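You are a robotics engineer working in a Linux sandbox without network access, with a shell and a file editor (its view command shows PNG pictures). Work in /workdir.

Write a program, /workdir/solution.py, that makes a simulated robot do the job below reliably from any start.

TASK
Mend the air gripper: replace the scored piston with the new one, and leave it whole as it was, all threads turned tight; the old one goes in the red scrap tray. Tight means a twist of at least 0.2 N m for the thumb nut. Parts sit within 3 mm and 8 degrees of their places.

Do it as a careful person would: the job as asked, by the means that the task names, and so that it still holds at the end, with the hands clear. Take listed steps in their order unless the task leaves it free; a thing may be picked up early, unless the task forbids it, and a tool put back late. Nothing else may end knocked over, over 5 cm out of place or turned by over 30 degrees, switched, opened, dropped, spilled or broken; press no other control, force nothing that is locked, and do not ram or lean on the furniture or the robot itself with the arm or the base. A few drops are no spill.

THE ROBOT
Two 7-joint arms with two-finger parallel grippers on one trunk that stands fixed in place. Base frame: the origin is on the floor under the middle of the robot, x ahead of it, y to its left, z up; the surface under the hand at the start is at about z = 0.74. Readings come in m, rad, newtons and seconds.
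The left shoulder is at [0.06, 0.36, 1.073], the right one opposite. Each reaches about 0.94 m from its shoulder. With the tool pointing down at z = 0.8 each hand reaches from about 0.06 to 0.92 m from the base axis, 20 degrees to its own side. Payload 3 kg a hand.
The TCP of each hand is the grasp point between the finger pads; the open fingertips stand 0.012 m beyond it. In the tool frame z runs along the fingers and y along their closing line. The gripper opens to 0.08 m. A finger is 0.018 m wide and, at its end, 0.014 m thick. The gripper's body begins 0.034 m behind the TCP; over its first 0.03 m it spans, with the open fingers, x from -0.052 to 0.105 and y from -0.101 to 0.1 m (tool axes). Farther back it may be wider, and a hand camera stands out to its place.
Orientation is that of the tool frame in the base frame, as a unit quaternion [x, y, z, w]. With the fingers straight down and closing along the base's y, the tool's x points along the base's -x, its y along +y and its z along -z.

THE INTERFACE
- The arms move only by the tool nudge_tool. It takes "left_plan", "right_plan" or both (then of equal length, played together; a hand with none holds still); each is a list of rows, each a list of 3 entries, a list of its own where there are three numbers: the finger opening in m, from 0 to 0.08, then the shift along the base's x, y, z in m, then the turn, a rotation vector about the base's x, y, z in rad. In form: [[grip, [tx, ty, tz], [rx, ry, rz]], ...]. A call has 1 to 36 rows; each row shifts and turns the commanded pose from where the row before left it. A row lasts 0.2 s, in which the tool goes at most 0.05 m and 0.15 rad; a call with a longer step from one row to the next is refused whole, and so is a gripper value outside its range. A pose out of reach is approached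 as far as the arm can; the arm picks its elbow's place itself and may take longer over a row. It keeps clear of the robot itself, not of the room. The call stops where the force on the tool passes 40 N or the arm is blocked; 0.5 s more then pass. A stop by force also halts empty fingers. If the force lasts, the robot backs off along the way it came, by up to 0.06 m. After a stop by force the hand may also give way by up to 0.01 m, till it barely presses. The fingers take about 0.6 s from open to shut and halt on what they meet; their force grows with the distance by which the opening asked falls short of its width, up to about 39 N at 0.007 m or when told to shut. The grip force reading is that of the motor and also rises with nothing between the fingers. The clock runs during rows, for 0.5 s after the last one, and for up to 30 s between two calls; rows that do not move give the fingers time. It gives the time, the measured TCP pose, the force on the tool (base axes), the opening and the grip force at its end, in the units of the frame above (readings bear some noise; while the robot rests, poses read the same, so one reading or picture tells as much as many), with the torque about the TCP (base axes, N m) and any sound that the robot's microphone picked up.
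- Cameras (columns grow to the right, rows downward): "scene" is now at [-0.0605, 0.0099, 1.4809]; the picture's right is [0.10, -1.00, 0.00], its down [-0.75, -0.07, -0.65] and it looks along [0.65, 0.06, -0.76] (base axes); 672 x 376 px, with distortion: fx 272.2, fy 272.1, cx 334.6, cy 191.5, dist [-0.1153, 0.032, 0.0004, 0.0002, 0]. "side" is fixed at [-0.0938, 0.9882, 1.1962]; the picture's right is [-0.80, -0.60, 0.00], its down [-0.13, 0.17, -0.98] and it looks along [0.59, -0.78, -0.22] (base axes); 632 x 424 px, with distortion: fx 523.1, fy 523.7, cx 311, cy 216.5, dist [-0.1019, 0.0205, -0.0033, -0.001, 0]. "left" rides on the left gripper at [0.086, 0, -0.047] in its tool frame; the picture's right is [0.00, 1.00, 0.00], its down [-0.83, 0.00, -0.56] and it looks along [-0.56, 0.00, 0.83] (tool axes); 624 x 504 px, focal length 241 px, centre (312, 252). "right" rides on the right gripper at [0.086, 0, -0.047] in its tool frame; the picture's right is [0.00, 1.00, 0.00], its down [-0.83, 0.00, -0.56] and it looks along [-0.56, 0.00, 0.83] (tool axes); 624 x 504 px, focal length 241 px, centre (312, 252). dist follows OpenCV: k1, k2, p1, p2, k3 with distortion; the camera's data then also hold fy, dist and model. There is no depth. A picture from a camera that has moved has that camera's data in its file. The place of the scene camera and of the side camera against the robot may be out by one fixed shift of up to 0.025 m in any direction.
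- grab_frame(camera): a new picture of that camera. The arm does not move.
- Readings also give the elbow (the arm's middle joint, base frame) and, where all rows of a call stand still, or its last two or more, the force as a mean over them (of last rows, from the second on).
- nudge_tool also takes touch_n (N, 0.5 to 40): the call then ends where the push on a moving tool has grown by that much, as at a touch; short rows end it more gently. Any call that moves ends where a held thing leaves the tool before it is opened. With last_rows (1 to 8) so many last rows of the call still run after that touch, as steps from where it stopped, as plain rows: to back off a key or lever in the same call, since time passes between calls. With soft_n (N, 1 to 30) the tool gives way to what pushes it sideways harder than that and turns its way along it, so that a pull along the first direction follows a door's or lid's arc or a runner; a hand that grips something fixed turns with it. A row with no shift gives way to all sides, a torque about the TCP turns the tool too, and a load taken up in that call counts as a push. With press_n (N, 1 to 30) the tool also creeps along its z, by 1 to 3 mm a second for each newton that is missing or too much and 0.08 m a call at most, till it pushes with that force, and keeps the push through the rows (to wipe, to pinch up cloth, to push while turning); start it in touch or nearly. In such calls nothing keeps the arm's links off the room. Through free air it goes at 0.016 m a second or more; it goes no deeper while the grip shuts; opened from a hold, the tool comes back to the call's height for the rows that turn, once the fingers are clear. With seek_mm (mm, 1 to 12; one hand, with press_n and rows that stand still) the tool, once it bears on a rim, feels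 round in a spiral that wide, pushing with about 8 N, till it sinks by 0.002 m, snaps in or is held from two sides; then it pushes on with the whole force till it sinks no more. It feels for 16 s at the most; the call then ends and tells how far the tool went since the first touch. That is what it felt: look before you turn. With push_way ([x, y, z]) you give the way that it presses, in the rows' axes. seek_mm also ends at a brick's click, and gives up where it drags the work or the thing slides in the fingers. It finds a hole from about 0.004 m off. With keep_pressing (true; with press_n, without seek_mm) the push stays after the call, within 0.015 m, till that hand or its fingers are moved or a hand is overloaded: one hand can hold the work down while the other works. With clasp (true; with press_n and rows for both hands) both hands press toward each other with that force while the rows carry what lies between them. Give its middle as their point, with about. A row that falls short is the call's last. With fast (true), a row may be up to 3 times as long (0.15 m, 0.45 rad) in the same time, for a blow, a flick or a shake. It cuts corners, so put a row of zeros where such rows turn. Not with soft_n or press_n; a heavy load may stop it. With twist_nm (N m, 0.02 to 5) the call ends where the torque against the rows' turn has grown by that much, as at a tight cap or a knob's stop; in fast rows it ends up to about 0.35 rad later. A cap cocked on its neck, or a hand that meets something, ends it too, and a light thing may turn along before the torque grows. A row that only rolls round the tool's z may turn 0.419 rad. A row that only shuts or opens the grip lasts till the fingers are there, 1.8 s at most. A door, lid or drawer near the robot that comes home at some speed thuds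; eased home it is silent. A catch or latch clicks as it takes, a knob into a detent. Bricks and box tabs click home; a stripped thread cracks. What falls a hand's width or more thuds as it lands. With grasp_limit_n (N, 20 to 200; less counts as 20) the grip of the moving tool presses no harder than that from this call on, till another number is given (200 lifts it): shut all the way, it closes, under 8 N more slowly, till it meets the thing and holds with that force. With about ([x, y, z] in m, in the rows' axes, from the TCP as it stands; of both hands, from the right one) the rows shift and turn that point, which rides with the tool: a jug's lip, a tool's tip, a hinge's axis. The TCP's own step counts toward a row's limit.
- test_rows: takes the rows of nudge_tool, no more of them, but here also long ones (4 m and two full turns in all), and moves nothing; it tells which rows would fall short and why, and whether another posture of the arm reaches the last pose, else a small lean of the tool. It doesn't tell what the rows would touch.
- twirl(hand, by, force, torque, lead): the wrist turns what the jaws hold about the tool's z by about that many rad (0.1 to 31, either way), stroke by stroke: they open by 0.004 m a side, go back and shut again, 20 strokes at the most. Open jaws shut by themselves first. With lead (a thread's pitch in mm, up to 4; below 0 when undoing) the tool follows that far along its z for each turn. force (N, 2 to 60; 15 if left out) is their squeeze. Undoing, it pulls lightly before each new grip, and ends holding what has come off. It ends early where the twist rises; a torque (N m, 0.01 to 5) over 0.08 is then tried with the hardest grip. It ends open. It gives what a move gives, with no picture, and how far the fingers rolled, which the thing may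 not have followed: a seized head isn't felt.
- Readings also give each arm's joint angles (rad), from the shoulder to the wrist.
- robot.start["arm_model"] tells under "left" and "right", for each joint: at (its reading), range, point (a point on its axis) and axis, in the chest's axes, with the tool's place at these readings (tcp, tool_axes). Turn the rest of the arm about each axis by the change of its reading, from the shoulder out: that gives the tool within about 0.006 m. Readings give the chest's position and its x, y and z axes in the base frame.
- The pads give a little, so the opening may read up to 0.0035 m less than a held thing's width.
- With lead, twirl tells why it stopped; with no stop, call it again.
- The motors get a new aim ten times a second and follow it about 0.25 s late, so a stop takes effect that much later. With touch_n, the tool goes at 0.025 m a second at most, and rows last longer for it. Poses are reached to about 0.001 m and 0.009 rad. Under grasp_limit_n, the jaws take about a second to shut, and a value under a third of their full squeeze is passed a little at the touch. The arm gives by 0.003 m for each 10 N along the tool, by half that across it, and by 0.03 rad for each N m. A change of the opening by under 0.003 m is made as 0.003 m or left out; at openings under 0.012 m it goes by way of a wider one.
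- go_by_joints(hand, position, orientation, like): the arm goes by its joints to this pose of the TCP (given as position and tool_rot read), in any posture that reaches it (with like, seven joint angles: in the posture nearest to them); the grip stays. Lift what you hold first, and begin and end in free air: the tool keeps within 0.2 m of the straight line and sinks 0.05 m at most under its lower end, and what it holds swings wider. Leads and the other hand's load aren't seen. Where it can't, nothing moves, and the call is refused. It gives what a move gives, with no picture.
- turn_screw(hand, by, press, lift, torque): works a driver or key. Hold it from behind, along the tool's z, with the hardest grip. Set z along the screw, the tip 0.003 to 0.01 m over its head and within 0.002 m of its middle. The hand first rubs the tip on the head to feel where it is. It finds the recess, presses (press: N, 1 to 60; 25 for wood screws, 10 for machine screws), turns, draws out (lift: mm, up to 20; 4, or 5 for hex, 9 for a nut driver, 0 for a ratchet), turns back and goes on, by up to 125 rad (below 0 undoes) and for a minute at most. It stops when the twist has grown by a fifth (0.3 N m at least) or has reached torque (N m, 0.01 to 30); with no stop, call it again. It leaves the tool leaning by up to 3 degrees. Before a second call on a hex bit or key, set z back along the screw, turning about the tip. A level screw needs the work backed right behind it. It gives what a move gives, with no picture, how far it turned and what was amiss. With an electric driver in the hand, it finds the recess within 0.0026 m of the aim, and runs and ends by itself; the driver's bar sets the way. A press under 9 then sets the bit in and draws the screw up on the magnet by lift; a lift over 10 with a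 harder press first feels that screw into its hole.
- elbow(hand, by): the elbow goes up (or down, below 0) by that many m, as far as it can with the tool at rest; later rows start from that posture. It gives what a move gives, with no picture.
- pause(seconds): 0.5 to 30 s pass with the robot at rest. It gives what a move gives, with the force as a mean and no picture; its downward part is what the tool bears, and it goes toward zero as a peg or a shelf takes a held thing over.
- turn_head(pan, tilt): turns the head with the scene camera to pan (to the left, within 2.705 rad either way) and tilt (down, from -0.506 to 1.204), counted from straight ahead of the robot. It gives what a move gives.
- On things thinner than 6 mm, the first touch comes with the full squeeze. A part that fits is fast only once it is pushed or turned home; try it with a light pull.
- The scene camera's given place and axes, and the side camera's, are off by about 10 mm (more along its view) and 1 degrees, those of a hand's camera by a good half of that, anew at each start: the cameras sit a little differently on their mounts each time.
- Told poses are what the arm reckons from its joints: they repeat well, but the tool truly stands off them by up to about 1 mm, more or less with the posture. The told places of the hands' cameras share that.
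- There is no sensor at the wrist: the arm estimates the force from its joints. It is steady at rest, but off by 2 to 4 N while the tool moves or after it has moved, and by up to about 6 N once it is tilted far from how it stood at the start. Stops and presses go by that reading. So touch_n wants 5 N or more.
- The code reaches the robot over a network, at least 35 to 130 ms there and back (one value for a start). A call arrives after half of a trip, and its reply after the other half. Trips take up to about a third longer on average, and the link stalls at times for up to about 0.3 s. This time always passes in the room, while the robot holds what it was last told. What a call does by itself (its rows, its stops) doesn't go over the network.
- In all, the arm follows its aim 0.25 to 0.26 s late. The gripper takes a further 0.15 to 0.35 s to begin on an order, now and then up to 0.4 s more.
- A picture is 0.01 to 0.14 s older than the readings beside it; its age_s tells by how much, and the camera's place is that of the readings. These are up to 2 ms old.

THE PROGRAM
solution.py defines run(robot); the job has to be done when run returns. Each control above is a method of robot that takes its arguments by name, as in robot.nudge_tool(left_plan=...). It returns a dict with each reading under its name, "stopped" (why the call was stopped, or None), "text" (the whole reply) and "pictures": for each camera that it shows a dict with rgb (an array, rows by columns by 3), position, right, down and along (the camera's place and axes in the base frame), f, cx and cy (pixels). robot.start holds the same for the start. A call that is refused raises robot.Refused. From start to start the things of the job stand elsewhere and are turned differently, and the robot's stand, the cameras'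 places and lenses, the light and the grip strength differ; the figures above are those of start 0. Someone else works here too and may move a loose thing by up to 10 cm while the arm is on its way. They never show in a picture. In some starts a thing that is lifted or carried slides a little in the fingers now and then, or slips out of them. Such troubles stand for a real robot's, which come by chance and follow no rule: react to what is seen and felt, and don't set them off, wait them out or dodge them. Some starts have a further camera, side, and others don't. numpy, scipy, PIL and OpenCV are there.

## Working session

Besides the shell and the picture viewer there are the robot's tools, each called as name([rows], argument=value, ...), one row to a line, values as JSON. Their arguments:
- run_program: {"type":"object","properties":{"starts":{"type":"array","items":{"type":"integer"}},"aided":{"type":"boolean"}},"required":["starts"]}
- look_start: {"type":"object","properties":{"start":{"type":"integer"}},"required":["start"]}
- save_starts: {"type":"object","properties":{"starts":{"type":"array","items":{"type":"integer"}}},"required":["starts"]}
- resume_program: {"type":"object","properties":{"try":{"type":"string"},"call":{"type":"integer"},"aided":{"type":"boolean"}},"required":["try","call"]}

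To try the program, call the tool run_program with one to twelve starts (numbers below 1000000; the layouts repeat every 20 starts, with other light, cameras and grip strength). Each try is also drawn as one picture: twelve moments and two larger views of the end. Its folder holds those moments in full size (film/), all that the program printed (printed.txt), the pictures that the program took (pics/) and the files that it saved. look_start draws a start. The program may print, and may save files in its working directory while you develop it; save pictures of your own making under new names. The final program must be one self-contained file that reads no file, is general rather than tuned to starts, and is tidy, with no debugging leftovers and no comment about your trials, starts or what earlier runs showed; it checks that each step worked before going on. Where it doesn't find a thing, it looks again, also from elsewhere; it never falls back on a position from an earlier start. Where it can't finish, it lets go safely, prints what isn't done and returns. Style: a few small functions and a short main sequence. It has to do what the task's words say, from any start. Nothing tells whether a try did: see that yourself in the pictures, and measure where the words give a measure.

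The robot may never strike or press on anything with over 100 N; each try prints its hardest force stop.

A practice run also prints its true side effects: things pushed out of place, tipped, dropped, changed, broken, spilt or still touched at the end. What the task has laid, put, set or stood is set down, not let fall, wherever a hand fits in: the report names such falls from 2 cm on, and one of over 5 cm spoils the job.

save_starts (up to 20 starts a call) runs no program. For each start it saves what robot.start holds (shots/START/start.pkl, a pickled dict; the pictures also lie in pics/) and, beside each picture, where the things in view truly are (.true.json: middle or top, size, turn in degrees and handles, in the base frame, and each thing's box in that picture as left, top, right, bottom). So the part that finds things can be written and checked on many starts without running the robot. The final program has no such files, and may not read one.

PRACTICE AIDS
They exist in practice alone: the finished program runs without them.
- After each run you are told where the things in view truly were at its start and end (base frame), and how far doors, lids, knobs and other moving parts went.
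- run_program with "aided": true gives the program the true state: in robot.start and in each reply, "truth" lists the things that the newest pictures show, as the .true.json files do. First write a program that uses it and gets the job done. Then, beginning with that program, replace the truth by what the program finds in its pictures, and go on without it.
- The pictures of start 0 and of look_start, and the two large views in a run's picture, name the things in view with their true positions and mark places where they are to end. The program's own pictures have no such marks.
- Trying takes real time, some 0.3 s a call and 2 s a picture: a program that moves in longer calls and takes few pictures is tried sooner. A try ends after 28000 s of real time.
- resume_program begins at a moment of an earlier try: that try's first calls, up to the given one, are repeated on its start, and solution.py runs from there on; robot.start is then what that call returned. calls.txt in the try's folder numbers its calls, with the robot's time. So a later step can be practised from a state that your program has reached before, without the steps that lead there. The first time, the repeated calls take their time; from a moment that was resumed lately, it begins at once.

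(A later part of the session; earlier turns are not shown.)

run_program(starts=[20,21,22,23,24,25,26,27,28,29,30,31], aided=true)

```text
start 20: the program ran to its end; ended at 1414 s after 843 calls; force stops 9, the hardest at 40 N; side effects: none; picture: runs/017_start20/film.png
truly, at the start (base frame, m): new piston middle [0.652, 0.164, 0.77], turned 118.0 degrees; guide plate middle [0.57, 0.15, 0.813], turned -90.0 degrees; brass wedge middle [0.57, 0.15, 0.82], turned -90.0 degrees; gripper jaw middle [0.57, 0.119, 0.847], turned -90.0 degrees; gripper jaw middle [0.57, 0.18, 0.847], turned 90.0 degrees; cover plate middle [0.57, 0.15, 0.834], turned -90.0 degrees; thumb nut middle [0.57, 0.22, 0.848], turned -90.0 degrees; thumb nut middle [0.57, 0.08, 0.848], turned -90.0 degrees; scrap top [0.56, -0.19, 0.744], turned -90.0 degrees; red scrap tray middle [0.56, -0.19, 0.757], turned -90.0 degrees; leaflet middle [0.83, 0.179, 0.873], turned -78.0 degrees
truly, at the end (base frame, m): new piston middle [0.57, 0.15, 0.794], turned 119.0 degrees; guide plate middle [0.57, 0.15, 0.813], turned -90.0 degrees; brass wedge middle [0.57, 0.15, 0.82], turned -90.0 degrees; gripper jaw middle [0.57, 0.119, 0.847], turned -90.0 degrees; gripper jaw middle [0.57, 0.179, 0.847], turned 90.0 degrees; cover plate middle [0.57, 0.15, 0.834], turned -90.0 degrees; thumb nut middle [0.57, 0.22, 0.848], turned -126.0 degrees; thumb nut middle [0.57, 0.08, 0.848], turned -125.0 degrees; scored piston middle [0.561, -0.19, 0.774], turned -89.0 degrees; scrap top [0.56, -0.19, 0.744], turned -90.0 degrees

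start 21: the program ran to its end; ended at 1423 s after 821 calls; force stops 1, the hardest at 40 N; side effects: none; picture: runs/017_start21/film.png
truly, at the start (base frame, m): new piston middle [0.608, 0.26, 0.77], turned -168.0 degrees; guide plate middle [0.62, 0.1, 0.813], turned -90.0 degrees; brass wedge middle [0.62, 0.1, 0.82], turned -90.0 degrees; gripper jaw middle [0.62, 0.069, 0.847], turned -90.0 degrees; gripper jaw middle [0.62, 0.131, 0.847], turned 90.0 degrees; cover plate middle [0.62, 0.1, 0.834], turned -90.0 degrees; thumb nut middle [0.62, 0.17, 0.848], turned -90.0 degrees; thumb nut middle [0.62, 0.03, 0.848], turned -90.0 degrees; scrap top [0.61, -0.24, 0.744], turned -90.0 degrees; red scrap tray middle [0.61, -0.24, 0.757], turned -90.0 degrees; leaflet middle [0.836, 0.09, 0.873], turned -80.0 degrees
truly, at the end (base frame, m): new piston middle [0.62, 0.1, 0.794], turned 176.0 degrees; guide plate middle [0.62, 0.1, 0.813], turned -90.0 degrees; brass wedge middle [0.62, 0.1, 0.82], turned -90.0 degrees; gripper jaw middle [0.621, 0.07, 0.847], turned -90.0 degrees; gripper jaw middle [0.62, 0.131, 0.847], turned 90.0 degrees; cover plate middle [0.621, 0.1, 0.834], turned -90.0 degrees; thumb nut middle [0.62, 0.17, 0.848], turned -121.0 degrees; thumb nut middle [0.62, 0.03, 0.848], turned -122.0 degrees; scored piston middle [0.609, -0.241, 0.774], turned -90.0 degrees; scrap top [0.61, -0.24, 0.744], turned -90.0 degrees

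start 22: the program ran to its end; ended at 1285 s after 749 calls; force stops 1, the hardest at 40 N; side effects: none; picture: runs/017_start22/film.png
truly, at the start (base frame, m): new piston middle [0.527, 0.127, 0.77], turned -173.0 degrees; guide plate middle [0.67, 0.15, 0.813], turned -90.0 degrees; brass wedge middle [0.67, 0.15, 0.82], turned -90.0 degrees; gripper jaw middle [0.67, 0.119, 0.847], turned -90.0 degrees; gripper jaw middle [0.67, 0.181, 0.847], turned 90.0 degrees; cover plate middle [0.67, 0.15, 0.834], turned -90.0 degrees; thumb nut middle [0.67, 0.22, 0.848], turned -90.0 degrees; thumb nut middle [0.67, 0.08, 0.848], turned -90.0 degrees; scrap top [0.66, -0.19, 0.744], turned -90.0 degrees; red scrap tray middle [0.66, -0.19, 0.757], turned -90.0 degrees
truly, at the end (base frame, m): new piston middle [0.67, 0.15, 0.794], turned -173.0 degrees; guide plate middle [0.67, 0.151, 0.813], turned -90.0 degrees; brass wedge middle [0.67, 0.15, 0.82], turned -90.0 degrees; gripper jaw middle [0.67, 0.12, 0.847], turned -90.0 degrees; gripper jaw middle [0.67, 0.18, 0.847], turned 90.0 degrees; cover plate middle [0.67, 0.15, 0.834], turned -90.0 degrees; thumb nut middle [0.67, 0.22, 0.848], turned -120.0 degrees; thumb nut middle [0.67, 0.08, 0.848], turned -118.0 degrees; scored piston middle [0.66, -0.192, 0.774], turned -90.0 degrees; scrap top [0.66, -0.19, 0.744], turned -90.0 degrees

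start 23: the program ran to its end; ended at 553 s after 342 calls; force stops 0; side effects: none; picture: runs/017_start23/film.png
truly, at the start (base frame, m): new piston middle [0.436, 0.134, 0.77], turned 161.0 degrees; guide plate middle [0.57, 0.15, 0.813], turned -90.0 degrees; brass wedge middle [0.57, 0.15, 0.82], turned -90.0 degrees; gripper jaw middle [0.57, 0.119, 0.847], turned -90.0 degrees; gripper jaw middle [0.57, 0.181, 0.847], turned 90.0 degrees; cover plate middle [0.57, 0.15, 0.834], turned -90.0 degrees; thumb nut middle [0.57, 0.22, 0.848], turned -90.0 degrees; thumb nut middle [0.57, 0.08, 0.848], turned -90.0 degrees; scrap top [0.56, -0.19, 0.744], turned -90.0 degrees; leaflet middle [0.805, 0.254, 0.873], turned -108.0 degrees; red scrap tray middle [0.56, -0.19, 0.757], turned -90.0 degrees
truly, at the end (base frame, m): new piston middle [0.436, 0.134, 0.77], turned 161.0 degrees; guide plate middle [0.33, 0.26, 0.757], turned -90.0 degrees; brass wedge middle [0.33, 0.26, 0.761], turned -90.0 degrees; gripper jaw middle [0.42, 0.074, 0.779], turned -90.0 degrees; gripper jaw middle [0.4, 0.185, 0.779], turned 90.0 degrees; cover plate middle [0.471, 0.264, 0.744], turned -90.0 degrees; thumb nut middle [0.57, 0.31, 0.75], turned -91.0 degrees; thumb nut middle [0.469, 0.0, 0.75], turned -91.0 degrees; scored piston middle [0.57, 0.15, 0.794], turned -90.0 degrees; scrap top [0.56, -0.19, 0.744], turned -90.0 degrees
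Trying again: the left hand was stopped on its way, or has lost its load.
Trying again: the left hand was stopped on its way, or has lost its load.
Trying again: the left hand was stopped on its way, or has lost its load.
Trying again: the left hand was stopped on its way, or has lost its load.
Trying again: the left hand was stopped on its way, or has lost its load.
Trying again: the left hand was stopped on its way, or has lost its load.
Trying again: the left hand was stopped on its way, or has lost its load.
The air gripper is not mended: the guide plate is not in its place.
CRASH Trouble('the left hand was stopped on its way, or has lost its load')

start 24: the program ran to its end; ended at 1358 s after 797 calls; force stops 1, the hardest at 40 N; side effects: none; picture: runs/017_start24/film.png
truly, at the start (base frame, m): new piston middle [0.571, 0.425, 0.77], turned 139.0 degrees; guide plate middle [0.67, 0.15, 0.813], turned -90.0 degrees; brass wedge middle [0.67, 0.15, 0.82], turned -90.0 degrees; gripper jaw middle [0.67, 0.119, 0.847], turned -90.0 degrees; gripper jaw middle [0.67, 0.181, 0.847], turned 90.0 degrees; cover plate middle [0.67, 0.15, 0.834], turned -90.0 degrees; thumb nut middle [0.67, 0.22, 0.848], turned -90.0 degrees; thumb nut middle [0.67, 0.08, 0.848], turned -90.0 degrees; scrap top [0.66, -0.19, 0.744], turned -90.0 degrees
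truly, at the end (base frame, m): new piston middle [0.67, 0.15, 0.794], turned 138.0 degrees; guide plate middle [0.67, 0.149, 0.813], turned -90.0 degrees; gripper jaw middle [0.67, 0.119, 0.847], turned -90.0 degrees; gripper jaw middle [0.67, 0.181, 0.847], turned 90.0 degrees; cover plate middle [0.669, 0.15, 0.834], turned -90.0 degrees; thumb nut middle [0.67, 0.22, 0.848], turned -124.0 degrees; thumb nut middle [0.67, 0.08, 0.848], turned -124.0 degrees; scored piston middle [0.66, -0.192, 0.774], turned -91.0 degrees; scrap top [0.66, -0.19, 0.744], turned -90.0 degrees

start 25: the program ran to its end; ended at 1303 s after 763 calls; force stops 2, the hardest at 40 N; side effects: none; picture: runs/017_start25/film.png
truly, at the start (base frame, m): new piston middle [0.617, 0.152, 0.77], turned -157.0 degrees; guide plate middle [0.62, 0.0, 0.813], turned -90.0 degrees; brass wedge middle [0.62, 0.0, 0.82], turned -90.0 degrees; gripper jaw middle [0.62, -0.031, 0.847], turned -90.0 degrees; gripper jaw middle [0.62, 0.03, 0.847], turned 90.0 degrees; cover plate middle [0.62, 0.0, 0.834], turned -90.0 degrees; thumb nut middle [0.62, 0.07, 0.848], turned -90.0 degrees; thumb nut middle [0.62, -0.07, 0.848], turned -90.0 degrees; scrap top [0.61, -0.34, 0.744], turned -90.0 degrees; red scrap tray middle [0.61, -0.34, 0.757], turned -90.0 degrees
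truly, at the end (base frame, m): new piston middle [0.62, 0.0, 0.794], turned -156.0 degrees; guide plate middle [0.62, 0.0, 0.813], turned -90.0 degrees; brass wedge middle [0.62, 0.0, 0.82], turned -90.0 degrees; gripper jaw middle [0.62, -0.03, 0.847], turned -90.0 degrees; gripper jaw middle [0.62, 0.031, 0.847], turned 90.0 degrees; cover plate middle [0.62, 0.001, 0.834], turned -90.0 degrees; thumb nut middle [0.62, 0.07, 0.848], turned -127.0 degrees; thumb nut middle [0.62, -0.07, 0.848], turned -123.0 degrees; scored piston middle [0.61, -0.339, 0.774], turned -90.0 degrees; scrap top [0.61, -0.34, 0.744], turned -90.0 degrees

start 26: the program ran to its end; ended at 952 s after 561 calls; force stops 1, the hardest at 40 N; side effects: none; picture: runs/017_start26/film.png
truly, at the start (base frame, m): new piston middle [0.439, 0.031, 0.77], turned -68.0 degrees; guide plate middle [0.62, -0.05, 0.813], turned -90.0 degrees; brass wedge middle [0.62, -0.05, 0.82], turned -90.0 degrees; gripper jaw middle [0.62, -0.081, 0.847], turned -90.0 degrees; gripper jaw middle [0.62, -0.02, 0.847], turned 90.0 degrees; cover plate middle [0.62, -0.05, 0.834], turned -90.0 degrees; thumb nut middle [0.62, 0.02, 0.848], turned -90.0 degrees; thumb nut middle [0.62, -0.12, 0.848], turned -90.0 degrees; scrap top [0.61, -0.39, 0.744], turned -90.0 degrees; red scrap tray middle [0.61, -0.39, 0.757], turned -90.0 degrees
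truly, at the end (base frame, m): new piston middle [0.62, -0.051, 0.794], turned -71.0 degrees; guide plate middle [0.62, -0.05, 0.813], turned -89.0 degrees; brass wedge middle [0.619, -0.012, 0.817], turned -89.0 degrees; gripper jaw middle [0.47, -0.167, 0.779], turned -90.0 degrees; gripper jaw middle [0.54, 0.095, 0.779], turned 90.0 degrees; cover plate middle [0.478, -0.045, 0.744], turned -97.0 degrees; thumb nut middle [0.59, 0.109, 0.75], turned -92.0 degrees; thumb nut middle [0.519, -0.191, 0.75], turned -91.0 degrees; scored piston middle [0.61, -0.392, 0.774], turned -89.0 degrees; scrap top [0.61, -0.39, 0.744], turned -90.0 degrees; red scrap tray middle [0.61, -0.39, 0.757], turned -90.0 degrees
Trying again: the left hand was stopped on its way, or has lost its load.
Trying again: the left hand was stopped on its way, or has lost its load.
Trying again: there is no room to grasp the wedge.
Trying again: there is no room to grasp the wedge.
Trying again: there is no room to grasp the wedge.
Trying again: there is no room to grasp the wedge.
Trying again: there is no room to grasp the wedge.
Trying again: there is no room to grasp the wedge.
Trying again: there is no room to grasp the wedge.
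Trying again: there is no room to grasp the wedge.
The air gripper is not mended: the wedge is not in its place.

start 27: the program ran to its end; ended at 2443 s after 1367 calls; force stops 17, the hardest at 40 N; side effects: none; picture: runs/017_start27/film.png
truly, at the start (base frame, m): new piston middle [0.475, 0.202, 0.77], turned -138.0 degrees; guide plate middle [0.62, 0.05, 0.813], turned -90.0 degrees; brass wedge middle [0.62, 0.05, 0.82], turned -90.0 degrees; gripper jaw middle [0.62, 0.019, 0.847], turned -90.0 degrees; gripper jaw middle [0.62, 0.08, 0.847], turned 90.0 degrees; cover plate middle [0.62, 0.05, 0.834], turned -90.0 degrees; thumb nut middle [0.62, 0.12, 0.848], turned -90.0 degrees; thumb nut middle [0.62, -0.02, 0.848], turned -90.0 degrees; scrap top [0.61, -0.29, 0.744], turned -90.0 degrees; red scrap tray middle [0.61, -0.29, 0.757], turned -90.0 degrees
truly, at the end (base frame, m): new piston middle [0.62, 0.05, 0.794], turned -107.0 degrees; guide plate middle [0.62, 0.05, 0.813], turned -90.0 degrees; brass wedge middle [0.62, 0.05, 0.82], turned -90.0 degrees; gripper jaw middle [0.621, 0.019, 0.847], turned -90.0 degrees; gripper jaw middle [0.62, 0.081, 0.847], turned 90.0 degrees; cover plate middle [0.621, 0.05, 0.834], turned -90.0 degrees; thumb nut middle [0.62, 0.12, 0.848], turned -162.0 degrees; thumb nut middle [0.62, -0.02, 0.848], turned -127.0 degrees; scored piston middle [0.609, -0.292, 0.774], turned -90.0 degrees; scrap top [0.61, -0.29, 0.744], turned -90.0 degrees
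Trying again: the guide plate could not be set down as planned.
Trying again: the thumb nut does not get tight.
Trying again: the thumb nut does not get tight.

start 28: the program ran to its end; ended at 592 s after 357 calls; force stops 0; side effects: none; picture: runs/017_start28/film.png
truly, at the start (base frame, m): new piston middle [0.31, 0.248, 0.77], turned 90.0 degrees; guide plate middle [0.57, 0.0, 0.813], turned -90.0 degrees; brass wedge middle [0.57, 0.0, 0.82], turned -90.0 degrees; gripper jaw middle [0.57, -0.031, 0.847], turned -90.0 degrees; gripper jaw middle [0.57, 0.03, 0.847], turned 90.0 degrees; cover plate middle [0.57, 0.0, 0.834], turned -90.0 degrees; thumb nut middle [0.57, 0.07, 0.848], turned -90.0 degrees; thumb nut middle [0.57, -0.07, 0.848], turned -90.0 degrees; scrap top [0.56, -0.34, 0.744], turned -90.0 degrees; red scrap tray middle [0.56, -0.34, 0.757], turned -90.0 degrees; leaflet middle [0.809, 0.095, 0.873], turned -74.0 degrees
truly, at the end (base frame, m): new piston middle [0.31, 0.248, 0.77], turned 90.0 degrees; guide plate middle [0.569, 0.0, 0.813], turned -90.0 degrees; brass wedge middle [0.569, 0.0, 0.82], turned -91.0 degrees; gripper jaw middle [0.471, 0.019, 0.759], turned -79.0 degrees; gripper jaw middle [0.511, 0.156, 0.779], turned 90.0 degrees; cover plate middle [0.417, 0.096, 0.744], turned -91.0 degrees; thumb nut middle [0.56, 0.159, 0.75], turned -98.0 degrees; thumb nut middle [0.47, -0.15, 0.75], turned -89.0 degrees; scrap top [0.56, -0.34, 0.744], turned -90.0 degrees; red scrap tray middle [0.56, -0.34, 0.757], turned -90.0 degrees
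Trying again: the left hand was stopped on its way, or has lost its load.
Trying again: there is no room to grasp the jaw.
Trying again: there is no room to grasp the jaw.
Trying again: there is no room to grasp the jaw.
Trying again: there is no room to grasp the jaw.
Trying again: there is no room to grasp the jaw.
Trying again: there is no room to grasp the jaw.
Trying again: there is no room to grasp the jaw.
The air gripper is not mended: the jaw is not in its place.

start 29: the program ran to its end; ended at 615 s after 357 calls; force stops 0; side effects: none; picture: runs/017_start29/film.png
truly, at the start (base frame, m): new piston middle [0.408, 0.084, 0.77], turned -4.0 degrees; guide plate middle [0.57, 0.05, 0.813], turned -90.0 degrees; brass wedge middle [0.57, 0.05, 0.82], turned -90.0 degrees; gripper jaw middle [0.57, 0.019, 0.847], turned -90.0 degrees; gripper jaw middle [0.57, 0.08, 0.847], turned 90.0 degrees; cover plate middle [0.57, 0.05, 0.834], turned -90.0 degrees; thumb nut middle [0.57, 0.12, 0.848], turned -90.0 degrees; thumb nut middle [0.57, -0.02, 0.848], turned -90.0 degrees; scrap top [0.56, -0.29, 0.744], turned -90.0 degrees; red scrap tray middle [0.56, -0.29, 0.757], turned -90.0 degrees; leaflet middle [0.811, 0.14, 0.873], turned -78.0 degrees
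truly, at the end (base frame, m): new piston middle [0.408, 0.084, 0.77], turned -4.0 degrees; guide plate middle [0.57, 0.05, 0.813], turned -90.0 degrees; brass wedge middle [0.57, 0.05, 0.82], turned -90.0 degrees; gripper jaw middle [0.495, 0.05, 0.759], turned 107.0 degrees; gripper jaw middle [0.421, 0.016, 0.779], turned 90.0 degrees; cover plate middle [0.469, 0.195, 0.744], turned -91.0 degrees; thumb nut middle [0.57, 0.209, 0.75], turned -91.0 degrees; thumb nut middle [0.47, -0.089, 0.75], turned -91.0 degrees; scored piston middle [0.57, 0.05, 0.794], turned -90.0 degrees; scrap top [0.56, -0.29, 0.744], turned -90.0 degrees
Trying again: the left hand was stopped on its way, or has lost its load.
Trying again: there is no room to grasp the jaw.
Trying again: there is no room to grasp the jaw.
Trying again: there is no room to grasp the jaw.
Trying again: there is no room to grasp the jaw.
Trying again: there is no room to grasp the jaw.
Trying again: there is no room to grasp the jaw.
Trying again: there is no room to grasp the jaw.
The air gripper is not mended: the jaw is not in its place.

start 30: the program ran to its end; ended at 1218 s after 735 calls; force stops 2, the hardest at 40 N; side effects: none; picture: runs/017_start30/film.png
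truly, at the start (base frame, m): new piston middle [0.572, 0.385, 0.77], turned -122.0 degrees; guide plate middle [0.57, 0.1, 0.813], turned -90.0 degrees; brass wedge middle [0.57, 0.1, 0.82], turned -90.0 degrees; gripper jaw middle [0.57, 0.069, 0.847], turned -90.0 degrees; gripper jaw middle [0.57, 0.13, 0.847], turned 90.0 degrees; cover plate middle [0.57, 0.1, 0.834], turned -90.0 degrees; thumb nut middle [0.57, 0.17, 0.848], turned -90.0 degrees; thumb nut middle [0.57, 0.03, 0.848], turned -90.0 degrees; scrap top [0.56, -0.24, 0.744], turned -90.0 degrees; red scrap tray middle [0.56, -0.24, 0.757], turned -90.0 degrees
truly, at the end (base frame, m): new piston middle [0.57, 0.1, 0.794], turned -122.0 degrees; guide plate middle [0.571, 0.1, 0.813], turned -90.0 degrees; brass wedge middle [0.57, 0.1, 0.82], turned -90.0 degrees; gripper jaw middle [0.571, 0.07, 0.847], turned -90.0 degrees; gripper jaw middle [0.57, 0.131, 0.847], turned 90.0 degrees; cover plate middle [0.57, 0.099, 0.834], turned -90.0 degrees; thumb nut middle [0.57, 0.17, 0.848], turned -126.0 degrees; thumb nut middle [0.57, 0.03, 0.848], turned -119.0 degrees; scored piston middle [0.56, -0.24, 0.774], turned -90.0 degrees; scrap top [0.56, -0.24, 0.744], turned -90.0 degrees

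start 31: the program ran to its end; ended at 2874 s after 1618 calls; force stops 51, the hardest at 40 N; side effects: none; picture: runs/017_start31/film.png
truly, at the start (base frame, m): new piston middle [0.512, 0.195, 0.77], turned -114.0 degrees; guide plate middle [0.57, 0.05, 0.813], turned -90.0 degrees; brass wedge middle [0.57, 0.05, 0.82], turned -90.0 degrees; gripper jaw middle [0.57, 0.019, 0.847], turned -90.0 degrees; gripper jaw middle [0.57, 0.08, 0.847], turned 90.0 degrees; cover plate middle [0.57, 0.05, 0.834], turned -90.0 degrees; thumb nut middle [0.57, 0.12, 0.848], turned -90.0 degrees; thumb nut middle [0.57, -0.02, 0.848], turned -90.0 degrees; scrap top [0.56, -0.29, 0.744], turned -90.0 degrees; red scrap tray middle [0.56, -0.29, 0.757], turned -90.0 degrees; leaflet middle [0.86, 0.032, 0.873], turned -105.0 degrees
truly, at the end (base frame, m): new piston middle [0.57, 0.05, 0.794], turned -115.0 degrees; guide plate middle [0.57, 0.05, 0.813], turned -90.0 degrees; brass wedge middle [0.57, 0.05, 0.82], turned -90.0 degrees; gripper jaw middle [0.57, 0.019, 0.847], turned -90.0 degrees; gripper jaw middle [0.57, 0.081, 0.847], turned 91.0 degrees; cover plate middle [0.57, 0.05, 0.834], turned -90.0 degrees; thumb nut middle [0.57, 0.12, 0.848], turned -68.0 degrees; thumb nut middle [0.57, -0.02, 0.848], turned -126.0 degrees; scored piston middle [0.56, -0.291, 0.774], turned -94.0 degrees; scrap top [0.56, -0.29, 0.744], turned -90.0 degrees
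Trying again: the thumb nut does not get tight.
Trying again: the thumb nut does not get tight.
Trying again: the thumb nut does not come off.
```

```bash
cd /workdir; ls; ls runs | tail -30; wc -l src/*.py
```

```text
__pycache__
aided1.py
build.py
cal0.py
cal1.py
cal2.py
col.py
data.py
dims.json
dims.py
exp_seek.py
fing.py
fing2.py
ft.py
harness.py
lab.py
lib0.py
lib1.py
lib2.py
mock.py
mock2.py
models.py
mont.py
mounts.pkl
mounts2.pkl
o1.txt
o2.txt
pics
prog.py
pv.py
rp.py
runs
shots
solution.py
src
src_014
start0
sub.py
t1.py
t10.py
t11.py
t12.py
t13.py
t14.py
t15.py
t16.py
t17.py
t2.py
t3.py
t4.py
t5.py
t6.py
t7.py
t8.py
t9.py
tune.py
v
vis.py
012_start19
013_start15
014_start0
014_start15
014_start6
015_start15
016_start20
016_start21
016_start22
016_start23
016_start24
016_start25
016_start26
016_start27
016_start28
016_start29
016_start30
016_start31
017_start20
017_start21
017_start22
017_start23
017_start24
017_start25
017_start26
017_start27
017_start28
017_start29
017_start30
017_start31
   23 src/a_head.py
   75 src/b_geom.py
   21 src/c_shapes.py
  117 src/d_see.py
  109 src/e_arm.py
  215 src/f_bench.py
  248 src/g_handle.py
   60 src/h_main.py
  868 total
```

```bash
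cd /workdir; cat src/a_head.py src/b_geom.py src/c_shapes.py
```

```text
"""Mend the air gripper: take it apart, change the piston and build it up again.

Every part has a model of a few convex pieces. The models are fitted to the hand cameras' pictures to find the
parts, in the fingers too, and make the height map by which grasps, routes and places to put things are chosen.
"""
import itertools
from typing import NamedTuple

import cv2
import numpy as np
from scipy.spatial import ConvexHull
from scipy.spatial.transform import Rotation

TABLE = 0.74
MM, DEG = 0.001, np.pi / 180
RANDOM = np.random.default_rng(0)
inv = np.linalg.inv


class Trouble(Exception):
    """A step has not gone as it should."""


# ---------------------------------------------------------------- models

def pose(place=(0, 0, 0), turn=(0, 0, 0)):
    matrix = np.eye(4)
    matrix[:3, :3], matrix[:3, 3] = Rotation.from_rotvec(turn).as_matrix(), place
    return matrix


def apply(matrix, points):
    return np.asarray(points) @ matrix[:3, :3].T + matrix[:3, 3]


def turn_of(matrix):
    return Rotation.from_matrix(matrix[:3, :3]).as_rotvec()


def prism(xs, outline):
    return [(x, y, z) for x in xs for y, z in outline]


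def box(*spans):
    return list(itertools.product(*spans))


def lathe(*outline, y=0):
    angles = np.linspace(0, 2 * np.pi, 10 + int(outline[0][0] / 2) * 2, endpoint=False)
    return [(radius * np.cos(a), y + radius * np.sin(a), z) for a in angles for radius, z in outline]


def twice(*pieces):
    return [np.multiply(piece, (sign, sign, 1)) for piece in pieces for sign in (1, -1)]


class Shape:
    """Convex pieces, given by their corners in mm, with points along their edges and throughout their bulk."""

    def __init__(self, colours, *pieces):
        self.colours = tuple(colours.split())
        self.pieces = [np.array(piece) * MM for piece in pieces]
        hulls = [ConvexHull(piece) for piece in self.pieces]
        planes = [np.unique(hull.equations.round(6), axis=0) for hull in hulls]
        self.planes, self.firsts = np.vstack(planes), np.cumsum([0] + [len(p) for p in planes[:-1]])
        edges = np.array([sample for hull in hulls for sample in self.edge_samples(hull)])
        at, _, one, other = edges.transpose(1, 0, 2)
        joints = [self.contains(at + 0.1 * MM * (a * one + b * other)) for a, b in ((1, -1), (-1, 1), (1, 1))]
        self.edges = edges[~np.any(joints, axis=0)].transpose(1, 0, 2)
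        low, high = at.min(0), at.max(0)
        grid = np.array(box(*(np.arange(a + MM, b, 6 * MM) for a, b in zip(low, high))))
        self.bulk = np.vstack([grid[self.contains(grid)], self.edges[0, ::2], *self.pieces])
        self.middle, self.size = (low + high) / 2, high - low

    @staticmethod
    def edge_samples(hull):
        """Point, direction and the two faces' normals, every 2 mm along the edges."""
        for face, k in box(range(len(hull.simplices)), range(3)):
            one, other = hull.equations[[face, hull.neighbors[face, k]], :3]
            if hull.neighbors[face, k] > face and one @ other < 0.999:
                a, b = hull.points[np.delete(hull.simplices[face], k)]
                count = int(np.linalg.norm(b - a) / (2 * MM)) + 1
                yield from ((a + (b - a) * (i + 0.5) / count, (b - a) / count, one, other) for i in range(count))

    def heights(self, points):
        return points @ self.planes[:, :3].T + self.planes[:, 3]

    def contains(self, points):
        return (np.maximum.reduceat(self.heights(points), self.firsts, axis=1) < 0).any(1)

    def hides(self, eye, points):
        a, b = self.heights(eye) + 0.2 * MM, self.heights(points) + 0.2 * MM
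        cut = np.clip(a / (a - b + 1e-12), 0, 1)
        enter = np.maximum.reduceat(np.where(a > 0, np.where(b > 0, 1, cut), 0), self.firsts, axis=1)
        leave = np.minimum.reduceat(np.where(b > 0, cut, 1), self.firsts, axis=1)
        return (enter < leave).any(1)


BODY = Shape("steel black", box((-50, 50), (-115.3, 115.3), (0, 10)), box((-27, 27), (-84.6, 84.6), (10, 56)),
             lathe((20.6, 24), (20.6, 56.15)), *twice(lathe((4, 56), (4, 106.5), (2.2, 110), y=70)))
GUIDE = Shape("orange", box((-26.7, 26.7), (-85.2, 85.2), (0, 12)),
              *twice(box((13.6, 26.7), (-56.3, 56.3), (12, 19.8)), box((-26.7, 26.7), (56.3, 85.2), (12, 34))))
COVER = Shape("steel", *twice(box((13.4, 27), (-40.3, 40.3), (0.3, 8.3)), box((-27, 27), (40.3, 85.2), (0.3, 8.3))))
NUT = Shape("brass", lathe((8.8, 0.2), (8.8, 8.5)), lathe((12.7, 8.5), (12.7, 21.1)), lathe((4.5, 0), (4.5, 21.3)))
WEDGE = Shape("brass", prism((-12, 12), [(-18.1, 0), (18.1, 0), (9, 16.7), (-9, 16.7)]), lathe((5.5, 0), (5.5, 16.9)))
JAW = (prism((-12, 12), [(-9.4, 0), (19.4, 0), (19.4, 21), (-19.6, 21)]),
       prism((-12, 12), [(-14.5, 21), (0.4, 21), (0.4, 64), (-4.5, 78), (-14.5, 78)]),
       box((-11.3, 11.3), (-17.3, -14.5), (51, 75.7)))
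PISTON = (lathe((19.5, 0.2), (19.5, 12.4), (18.2, 14)), lathe((20, 5), (20, 10.6)),
          lathe((6.9, 14), (6.9, 46.8), (5, 48.7)), lathe((5, 48.7), (5, 58.9), (3.8, 60.2)))
TRAY = Shape("red", box((-57, 57), (-72, 72), (0, 4)),
             *twice(box((57, 60), (-75, 75), (0, 35)), box((-57, 57), (72, 75), (0, 35))))
PAD = Shape("black", box((-8.6, 8.6), (0, 9.6), (-5.7, 9.7)))
FINGER = Shape("steel", box((-8.6, 8.6), (9.6, 14.7), (-5.7, 9.9)), box((-9.8, 9.8), (12, 26.4), (-37, -23.4)),
               prism((-9.8, 9.8), [(8.5, -5.7), (15.2, -5.7), (26.4, -23.4), (17.6, -23.4)]))
PALM = Shape("steel", box((-20, 20), (-101, 101), (-100, -36)))
HOUSING = Shape("steel", box((-27, 27), (-101, 101), (-70, -34)), box((-52, 105), (-45, 45), (-100, -50)),
                box((-55, 55), (-55, 55), (-160, -100)),
                [(x, y, z) for y in (-25, 25) for x, z in ((74, -50), (95, -34), (105, -34), (105, -50))])
```

```bash
cd /workdir; cat src/d_see.py src/e_arm.py
```

```text
# ---------------------------------------------------------------- seeing

# The logarithms of red over green, of blue over green and of green, each less that of the table.
COLOURS = {"table": (0, 0, -0.1), "steel": (0.21, 0.11, 0.2), "black": (0.13, 0.03, -1), "brass": (0.33, -0.55, 0),
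           "orange": (0.75, -0.45, 0), "red": (0.95, 0.1, -0.7), "tan": (0.42, -0.12, 0), "blue": (-0.5, 0.35, 0),
           "green": (-0.35, -0.22, -0.3)}
FINE = 3, 3, 1.5, 1.5, 0.7, 0.7, 0.7, 0.7


def smooth(image, blur):
    return cv2.GaussianBlur(image.astype(np.float32), (0, 0), blur)


def slopes(image, blur):
    image = smooth(image, blur) * (blur + 0.7)
    return cv2.Sobel(image, -1, 1, 0, scale=0.3), cv2.Sobel(image, -1, 0, 1, scale=0.3)


def sample(image, pixels):
    return cv2.remap(image, pixels.astype(np.float32), None, cv2.INTER_LINEAR)


class View:
    """A picture, the camera's pose, and the things that are known to stand in it, as (shape, pose)."""

    def __init__(self, picture, camera, things):
        self.rgb, self.camera, self.things = picture["rgb"], camera, things
        self.focal, self.centre = picture["f"], np.array([picture["cx"], picture["cy"]])
        red, green, blue = np.log(smooth(self.rgb, 1) + 8).transpose(2, 0, 1)
        tones = np.dstack([red - green, blue - green, green])
        greenish = (red + blue - 2 * green < -0.17) & (red - green < -0.05)
        tones -= np.median(tones[greenish], axis=0) if greenish.any() else 0
        self.labels = np.argmin([(tones - np.float32(c)) ** 2 @ np.float32((1, 1, 0.06)) for c in COLOURS.values()], 0)
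        self.cues = {}

    def mask(self, *colours):
        return np.isin(self.labels, [list(COLOURS).index(colour) for colour in colours]).astype(np.float32)

    def covered(self, things):
        cover = np.zeros(self.labels.shape, np.uint8)
        for shape, place in things:
            for piece in shape.pieces:
                cv2.fillConvexPoly(cover, cv2.convexHull(np.int32(self.project(apply(place, piece)))), 1)
        return cv2.dilate(cover, np.ones((7, 7)))

    def filled(self, shape, place):
        """How much of the shape's area in the picture has the shape's colours."""
        area = self.covered([(shape, place)]) > self.covered(self.things)
        return self.mask(*shape.colours)[area].sum() / (area.sum() + 1)

    def project(self, points):
        points = apply(inv(self.camera), points)
        return points[..., :2] / np.maximum(points[..., 2:], MM) * self.focal + self.centre

    def shows(self, points, things):
        pixels = self.project(points)
        seen = ((pixels > 3) & (pixels < np.subtract(self.labels.shape[::-1], 4))).all(1)
        for shape, place in things:
            seen[seen] = ~shape.hides(apply(inv(place), self.camera[:3, 3]), apply(inv(place), points[seen]))
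        return seen

    def outline(self, shape, place, others):
        """A shape's visible edges: points, outward normals in the picture, and which lie on its silhouette."""
        at, along, one, other = shape.edges @ place[:3, :3].T
        at = at + place[:3, 3]
        fronts = [((at - self.camera[:3, 3]) * normal).sum(1) < 0 for normal in (one, other)]
        rim = fronts[0] != fronts[1]
        pixels = self.project(at)
        across = (self.project(at + along) - pixels)[:, ::-1] * (1, -1)
        length = np.linalg.norm(across, axis=1) + 1e-9
        across *= (np.sign(((self.project(at + MM * (one + other)) - pixels) * across).sum(1)) / length)[:, None]
        keep = (rim | fronts[0] & ((one * other).sum(1) < 0.8)) & (RANDOM.random(len(at)) < length)
        keep[keep] = self.shows(at[keep], self.things + others)
        return at[keep], across[keep], rim[keep]

    def match(self, shape, points, across, rim, blur):
        """How well each edge point lies on an edge of the picture, with the shape's colour on its inner side."""
        if blur not in self.cues:
            u, v = slopes(np.sqrt(self.rgb + 4.0), blur)
            self.cues[blur] = np.dstack([(u * u).sum(2), 2 * (u * v).sum(2), (v * v).sum(2)])
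        if (shape.colours, blur) not in self.cues:
            self.cues[shape.colours, blur] = np.dstack(slopes(self.mask(*shape.colours), blur))
        pixels, (u, v) = self.project(points), across.T
        edge = np.sqrt(np.abs((sample(self.cues[blur], pixels) * np.c_[u * u, u * v, v * v]).sum(2)))
        return edge / (edge + 2.5) - 0.4 * rim * (sample(self.cues[shape.colours, blur], pixels) * across).sum(2)


def fit(views, items, others, frame, spread, blurs=FINE, count=300):
    """Shift and turn the items together, in the frame's axes, till they match the views; others may hide them.

    The spread, in mm and degrees, says how far they may be off. Gives the motion and the match, from 0 to 1.
    """
    spread = np.repeat((MM, DEG), 3) * spread
    tries = RANDOM.normal(size=(3 * count, 6)) * spread
    tries[0], motion, last = 0, np.eye(4), None
    for blur in blurs:
        if blur != last:
            moved, last = [(shape, motion @ place) for shape, place in items], blur
            outlines = [(view, item[0], *view.outline(*item, moved + others)) for view in views for item in moved]
            outlines = [(view, shape, apply(inv(motion @ frame), at), *rest)
                        for view, shape, at, *rest in outlines if len(at)]
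            if sum(len(outline[2]) for outline in outlines) < 15:
                return motion, 0.0
        turns = frame[:3, :3] @ Rotation.from_rotvec(tries[:, 3:]).as_matrix()
        shifts = apply(frame, tries[:, None, :3])
        match = np.hstack([view.match(shape, at @ turns.transpose(0, 2, 1) + shifts, across, rim, blur)
                           for view, shape, at, across, rim in outlines]).mean(1)
        order = np.argsort(0.004 * ((tries / (spread + 1e-12)) ** 2).sum(1) - match)
        best = tries[order[:count // 12]]
        motion = frame @ pose(best[0, :3], best[0, 3:]) @ inv(frame)
        a, b, c = best[RANDOM.integers(len(best), size=(3, count))]
        tries = np.vstack([best, a + 0.6 * (b - c) + RANDOM.normal(size=(count, 6)) * spread * 0.03 * blur])
    return motion, match[order[0]]




# ---------------------------------------------------------------- the arms

WORK_YAW = -90
SHOULDER, REACH = (0.06, 0.36), 0.79
CAMERA = pose((0.086, 0, -0.047), (0, -34.2 * DEG, 0)) @ pose(turn=(0, 0, 90 * DEG))


class Hand(NamedTuple):
    """A pose of the TCP, with its yaw and its lean about the closing line in degrees, and the opening."""
    x: float
    y: float
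    z: float
    yaw: float = WORK_YAW
    lean: float = 0
    grip: float = 0.08

    @classmethod
    def at(cls, place, grip):
        yaw, lean = np.arctan2(-place[0, 1], place[1, 1]) / DEG, np.arctan2(place[2, 0], -place[2, 2]) / DEG
        return cls(*place[:3, 3], wrapped(yaw), lean, grip)

    @property
    def pose(self):
        return pose(self[:3], (0, 0, self.yaw * DEG)) @ pose(turn=(0, (180 + self.lean) * DEG, 0))

    def but(self, up=0, **changes):
        return self._replace(**{"z": self.z + up, **changes})

    def steps_to(self, goal, step, turn=8):
        change = np.subtract(goal, self)[:5]
        count = int(0.9999 * max(np.linalg.norm(change[:3]) / step, np.hypot(*change[3:]) / turn)) + 1
        return [Hand(*(self[:5] + change * (k + 1) / count), goal.grip) for k in range(count)]


def wrapped(yaw):
    return (yaw + 225) % 360 - 225


def fingers(place, gap):
    sides = [place @ pose(turn=(0, 0, angle)) @ pose((0, gap / 2, 0)) for angle in (0, np.pi)]
    return box((PAD, FINGER), sides)


class Arm:
    def __init__(self, robot, side):
        self.robot, self.side = robot, side
        self.sign = 1 if side == "left" else -1
        self.rest = Hand(0.38, 0.52 * self.sign, 1.1, yaw=0)
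        self.read(robot.start)
        self.aim, self.hand = self.pose, Hand.at(self.pose, min(self.gap, 0.08))
        # The fingers in the picture show how the camera really sits on its mount.
        own = [(PALM, pose()), *fingers(pose(), self.gap)]
        motion, _ = fit([View(robot.start["pictures"][side], CAMERA, [])], own, [], pose(), (5, 5, 5, 0.3, 0.3, 0.3),
                        (8, 8, 5, 5) + FINE)
        self.mount = inv(motion) @ CAMERA

    def read(self, reply):
        own = {key[len(self.side) + 1:]: value for key, value in reply.items() if key.startswith(self.side)}
        self.pose = pose(own["position"], Rotation.from_quat(own["tool_rot"]).as_rotvec())
        self.force, self.twist = np.linalg.norm(own["contact_force"]), own["moment"][2]
        self.gap, self.squeeze = own["finger_gap"], own["gripper_force"]

    def holds(self):
        return self.hand.grip == 0 and self.gap > 0.005 and self.squeeze > 15

    def plan(self, hands):
        poses = [self.aim] + [hand.pose for hand in hands]
        return {self.side + "_plan": [[float(hand.grip), (b - a)[:3, 3].tolist(), turn_of(b @ inv(a)).tolist()]
                                      for hand, a, b in zip(hands, poses, poses[1:])]}

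    def move(self, *hands, step=0.045, turn=8, **stops):
        """Go through the poses, and tell whether something stopped the arm."""
        path = [self.hand]
        for hand in hands:
            path += path[-1].steps_to(hand, step, turn)
        while len(path) > 1:
            rows, path = path[:36], path[35:]
            reply = self.robot.nudge_tool(**self.plan(rows), **stops)
            self.read(reply)
            self.hand, self.aim = rows[-1], rows[-1].pose
            shift, turn = (self.pose - self.aim)[:3, 3], turn_of(self.pose @ inv(self.aim))
            if reply["stopped"] or np.linalg.norm(shift) > 0.015 or np.linalg.norm(turn) > 0.1:
                self.hand, self.aim = Hand.at(self.pose, 0 if self.squeeze > 15 else rows[-1].grip), self.pose
                return True
            if self.force < 5:  # the robot's commanded pose drifts, so keep track of it while nothing pushes
                self.aim = pose(turn=turn - 0.7 * turn.clip(-0.01, 0.01)) @ self.aim
                self.aim[:3, 3] = self.pose[:3, 3] - 0.7 * shift.clip(-MM, MM)
        return False

    def seek(self):
        """Feel round for the way down, pressing lightly."""
        still = {self.side + "_plan": [[0, [0, 0, 0], [0, 0, 0]]] * 2}
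        self.read(self.robot.nudge_tool(**still, press_n=8, seek_mm=3, push_way=[0, 0, -1]))
        self.hand, self.aim = Hand.at(self.pose, 0), self.pose

    def spans(self, hand):
        wrist = apply(hand.pose, (0, 0, -0.2))[:2] * (1, self.sign)
        return 0.2 < np.linalg.norm(wrist - SHOULDER) < REACH and -200 < hand.yaw * self.sign < 95

    def reaches(self, hand):
        rows = [Hand(*np.add(self.hand, hand) / 2), hand]
        return "every row is in reach" in self.robot.test_rows(**self.plan(rows))["text"]

    def look(self):
        self.read(self.robot.pause(seconds=0.5))
        picture = self.robot.grab_frame(camera=self.side)["pictures"][self.side]
        return View(picture, self.pose @ self.mount, [(PALM, self.pose), *fingers(self.pose, self.gap)])
```

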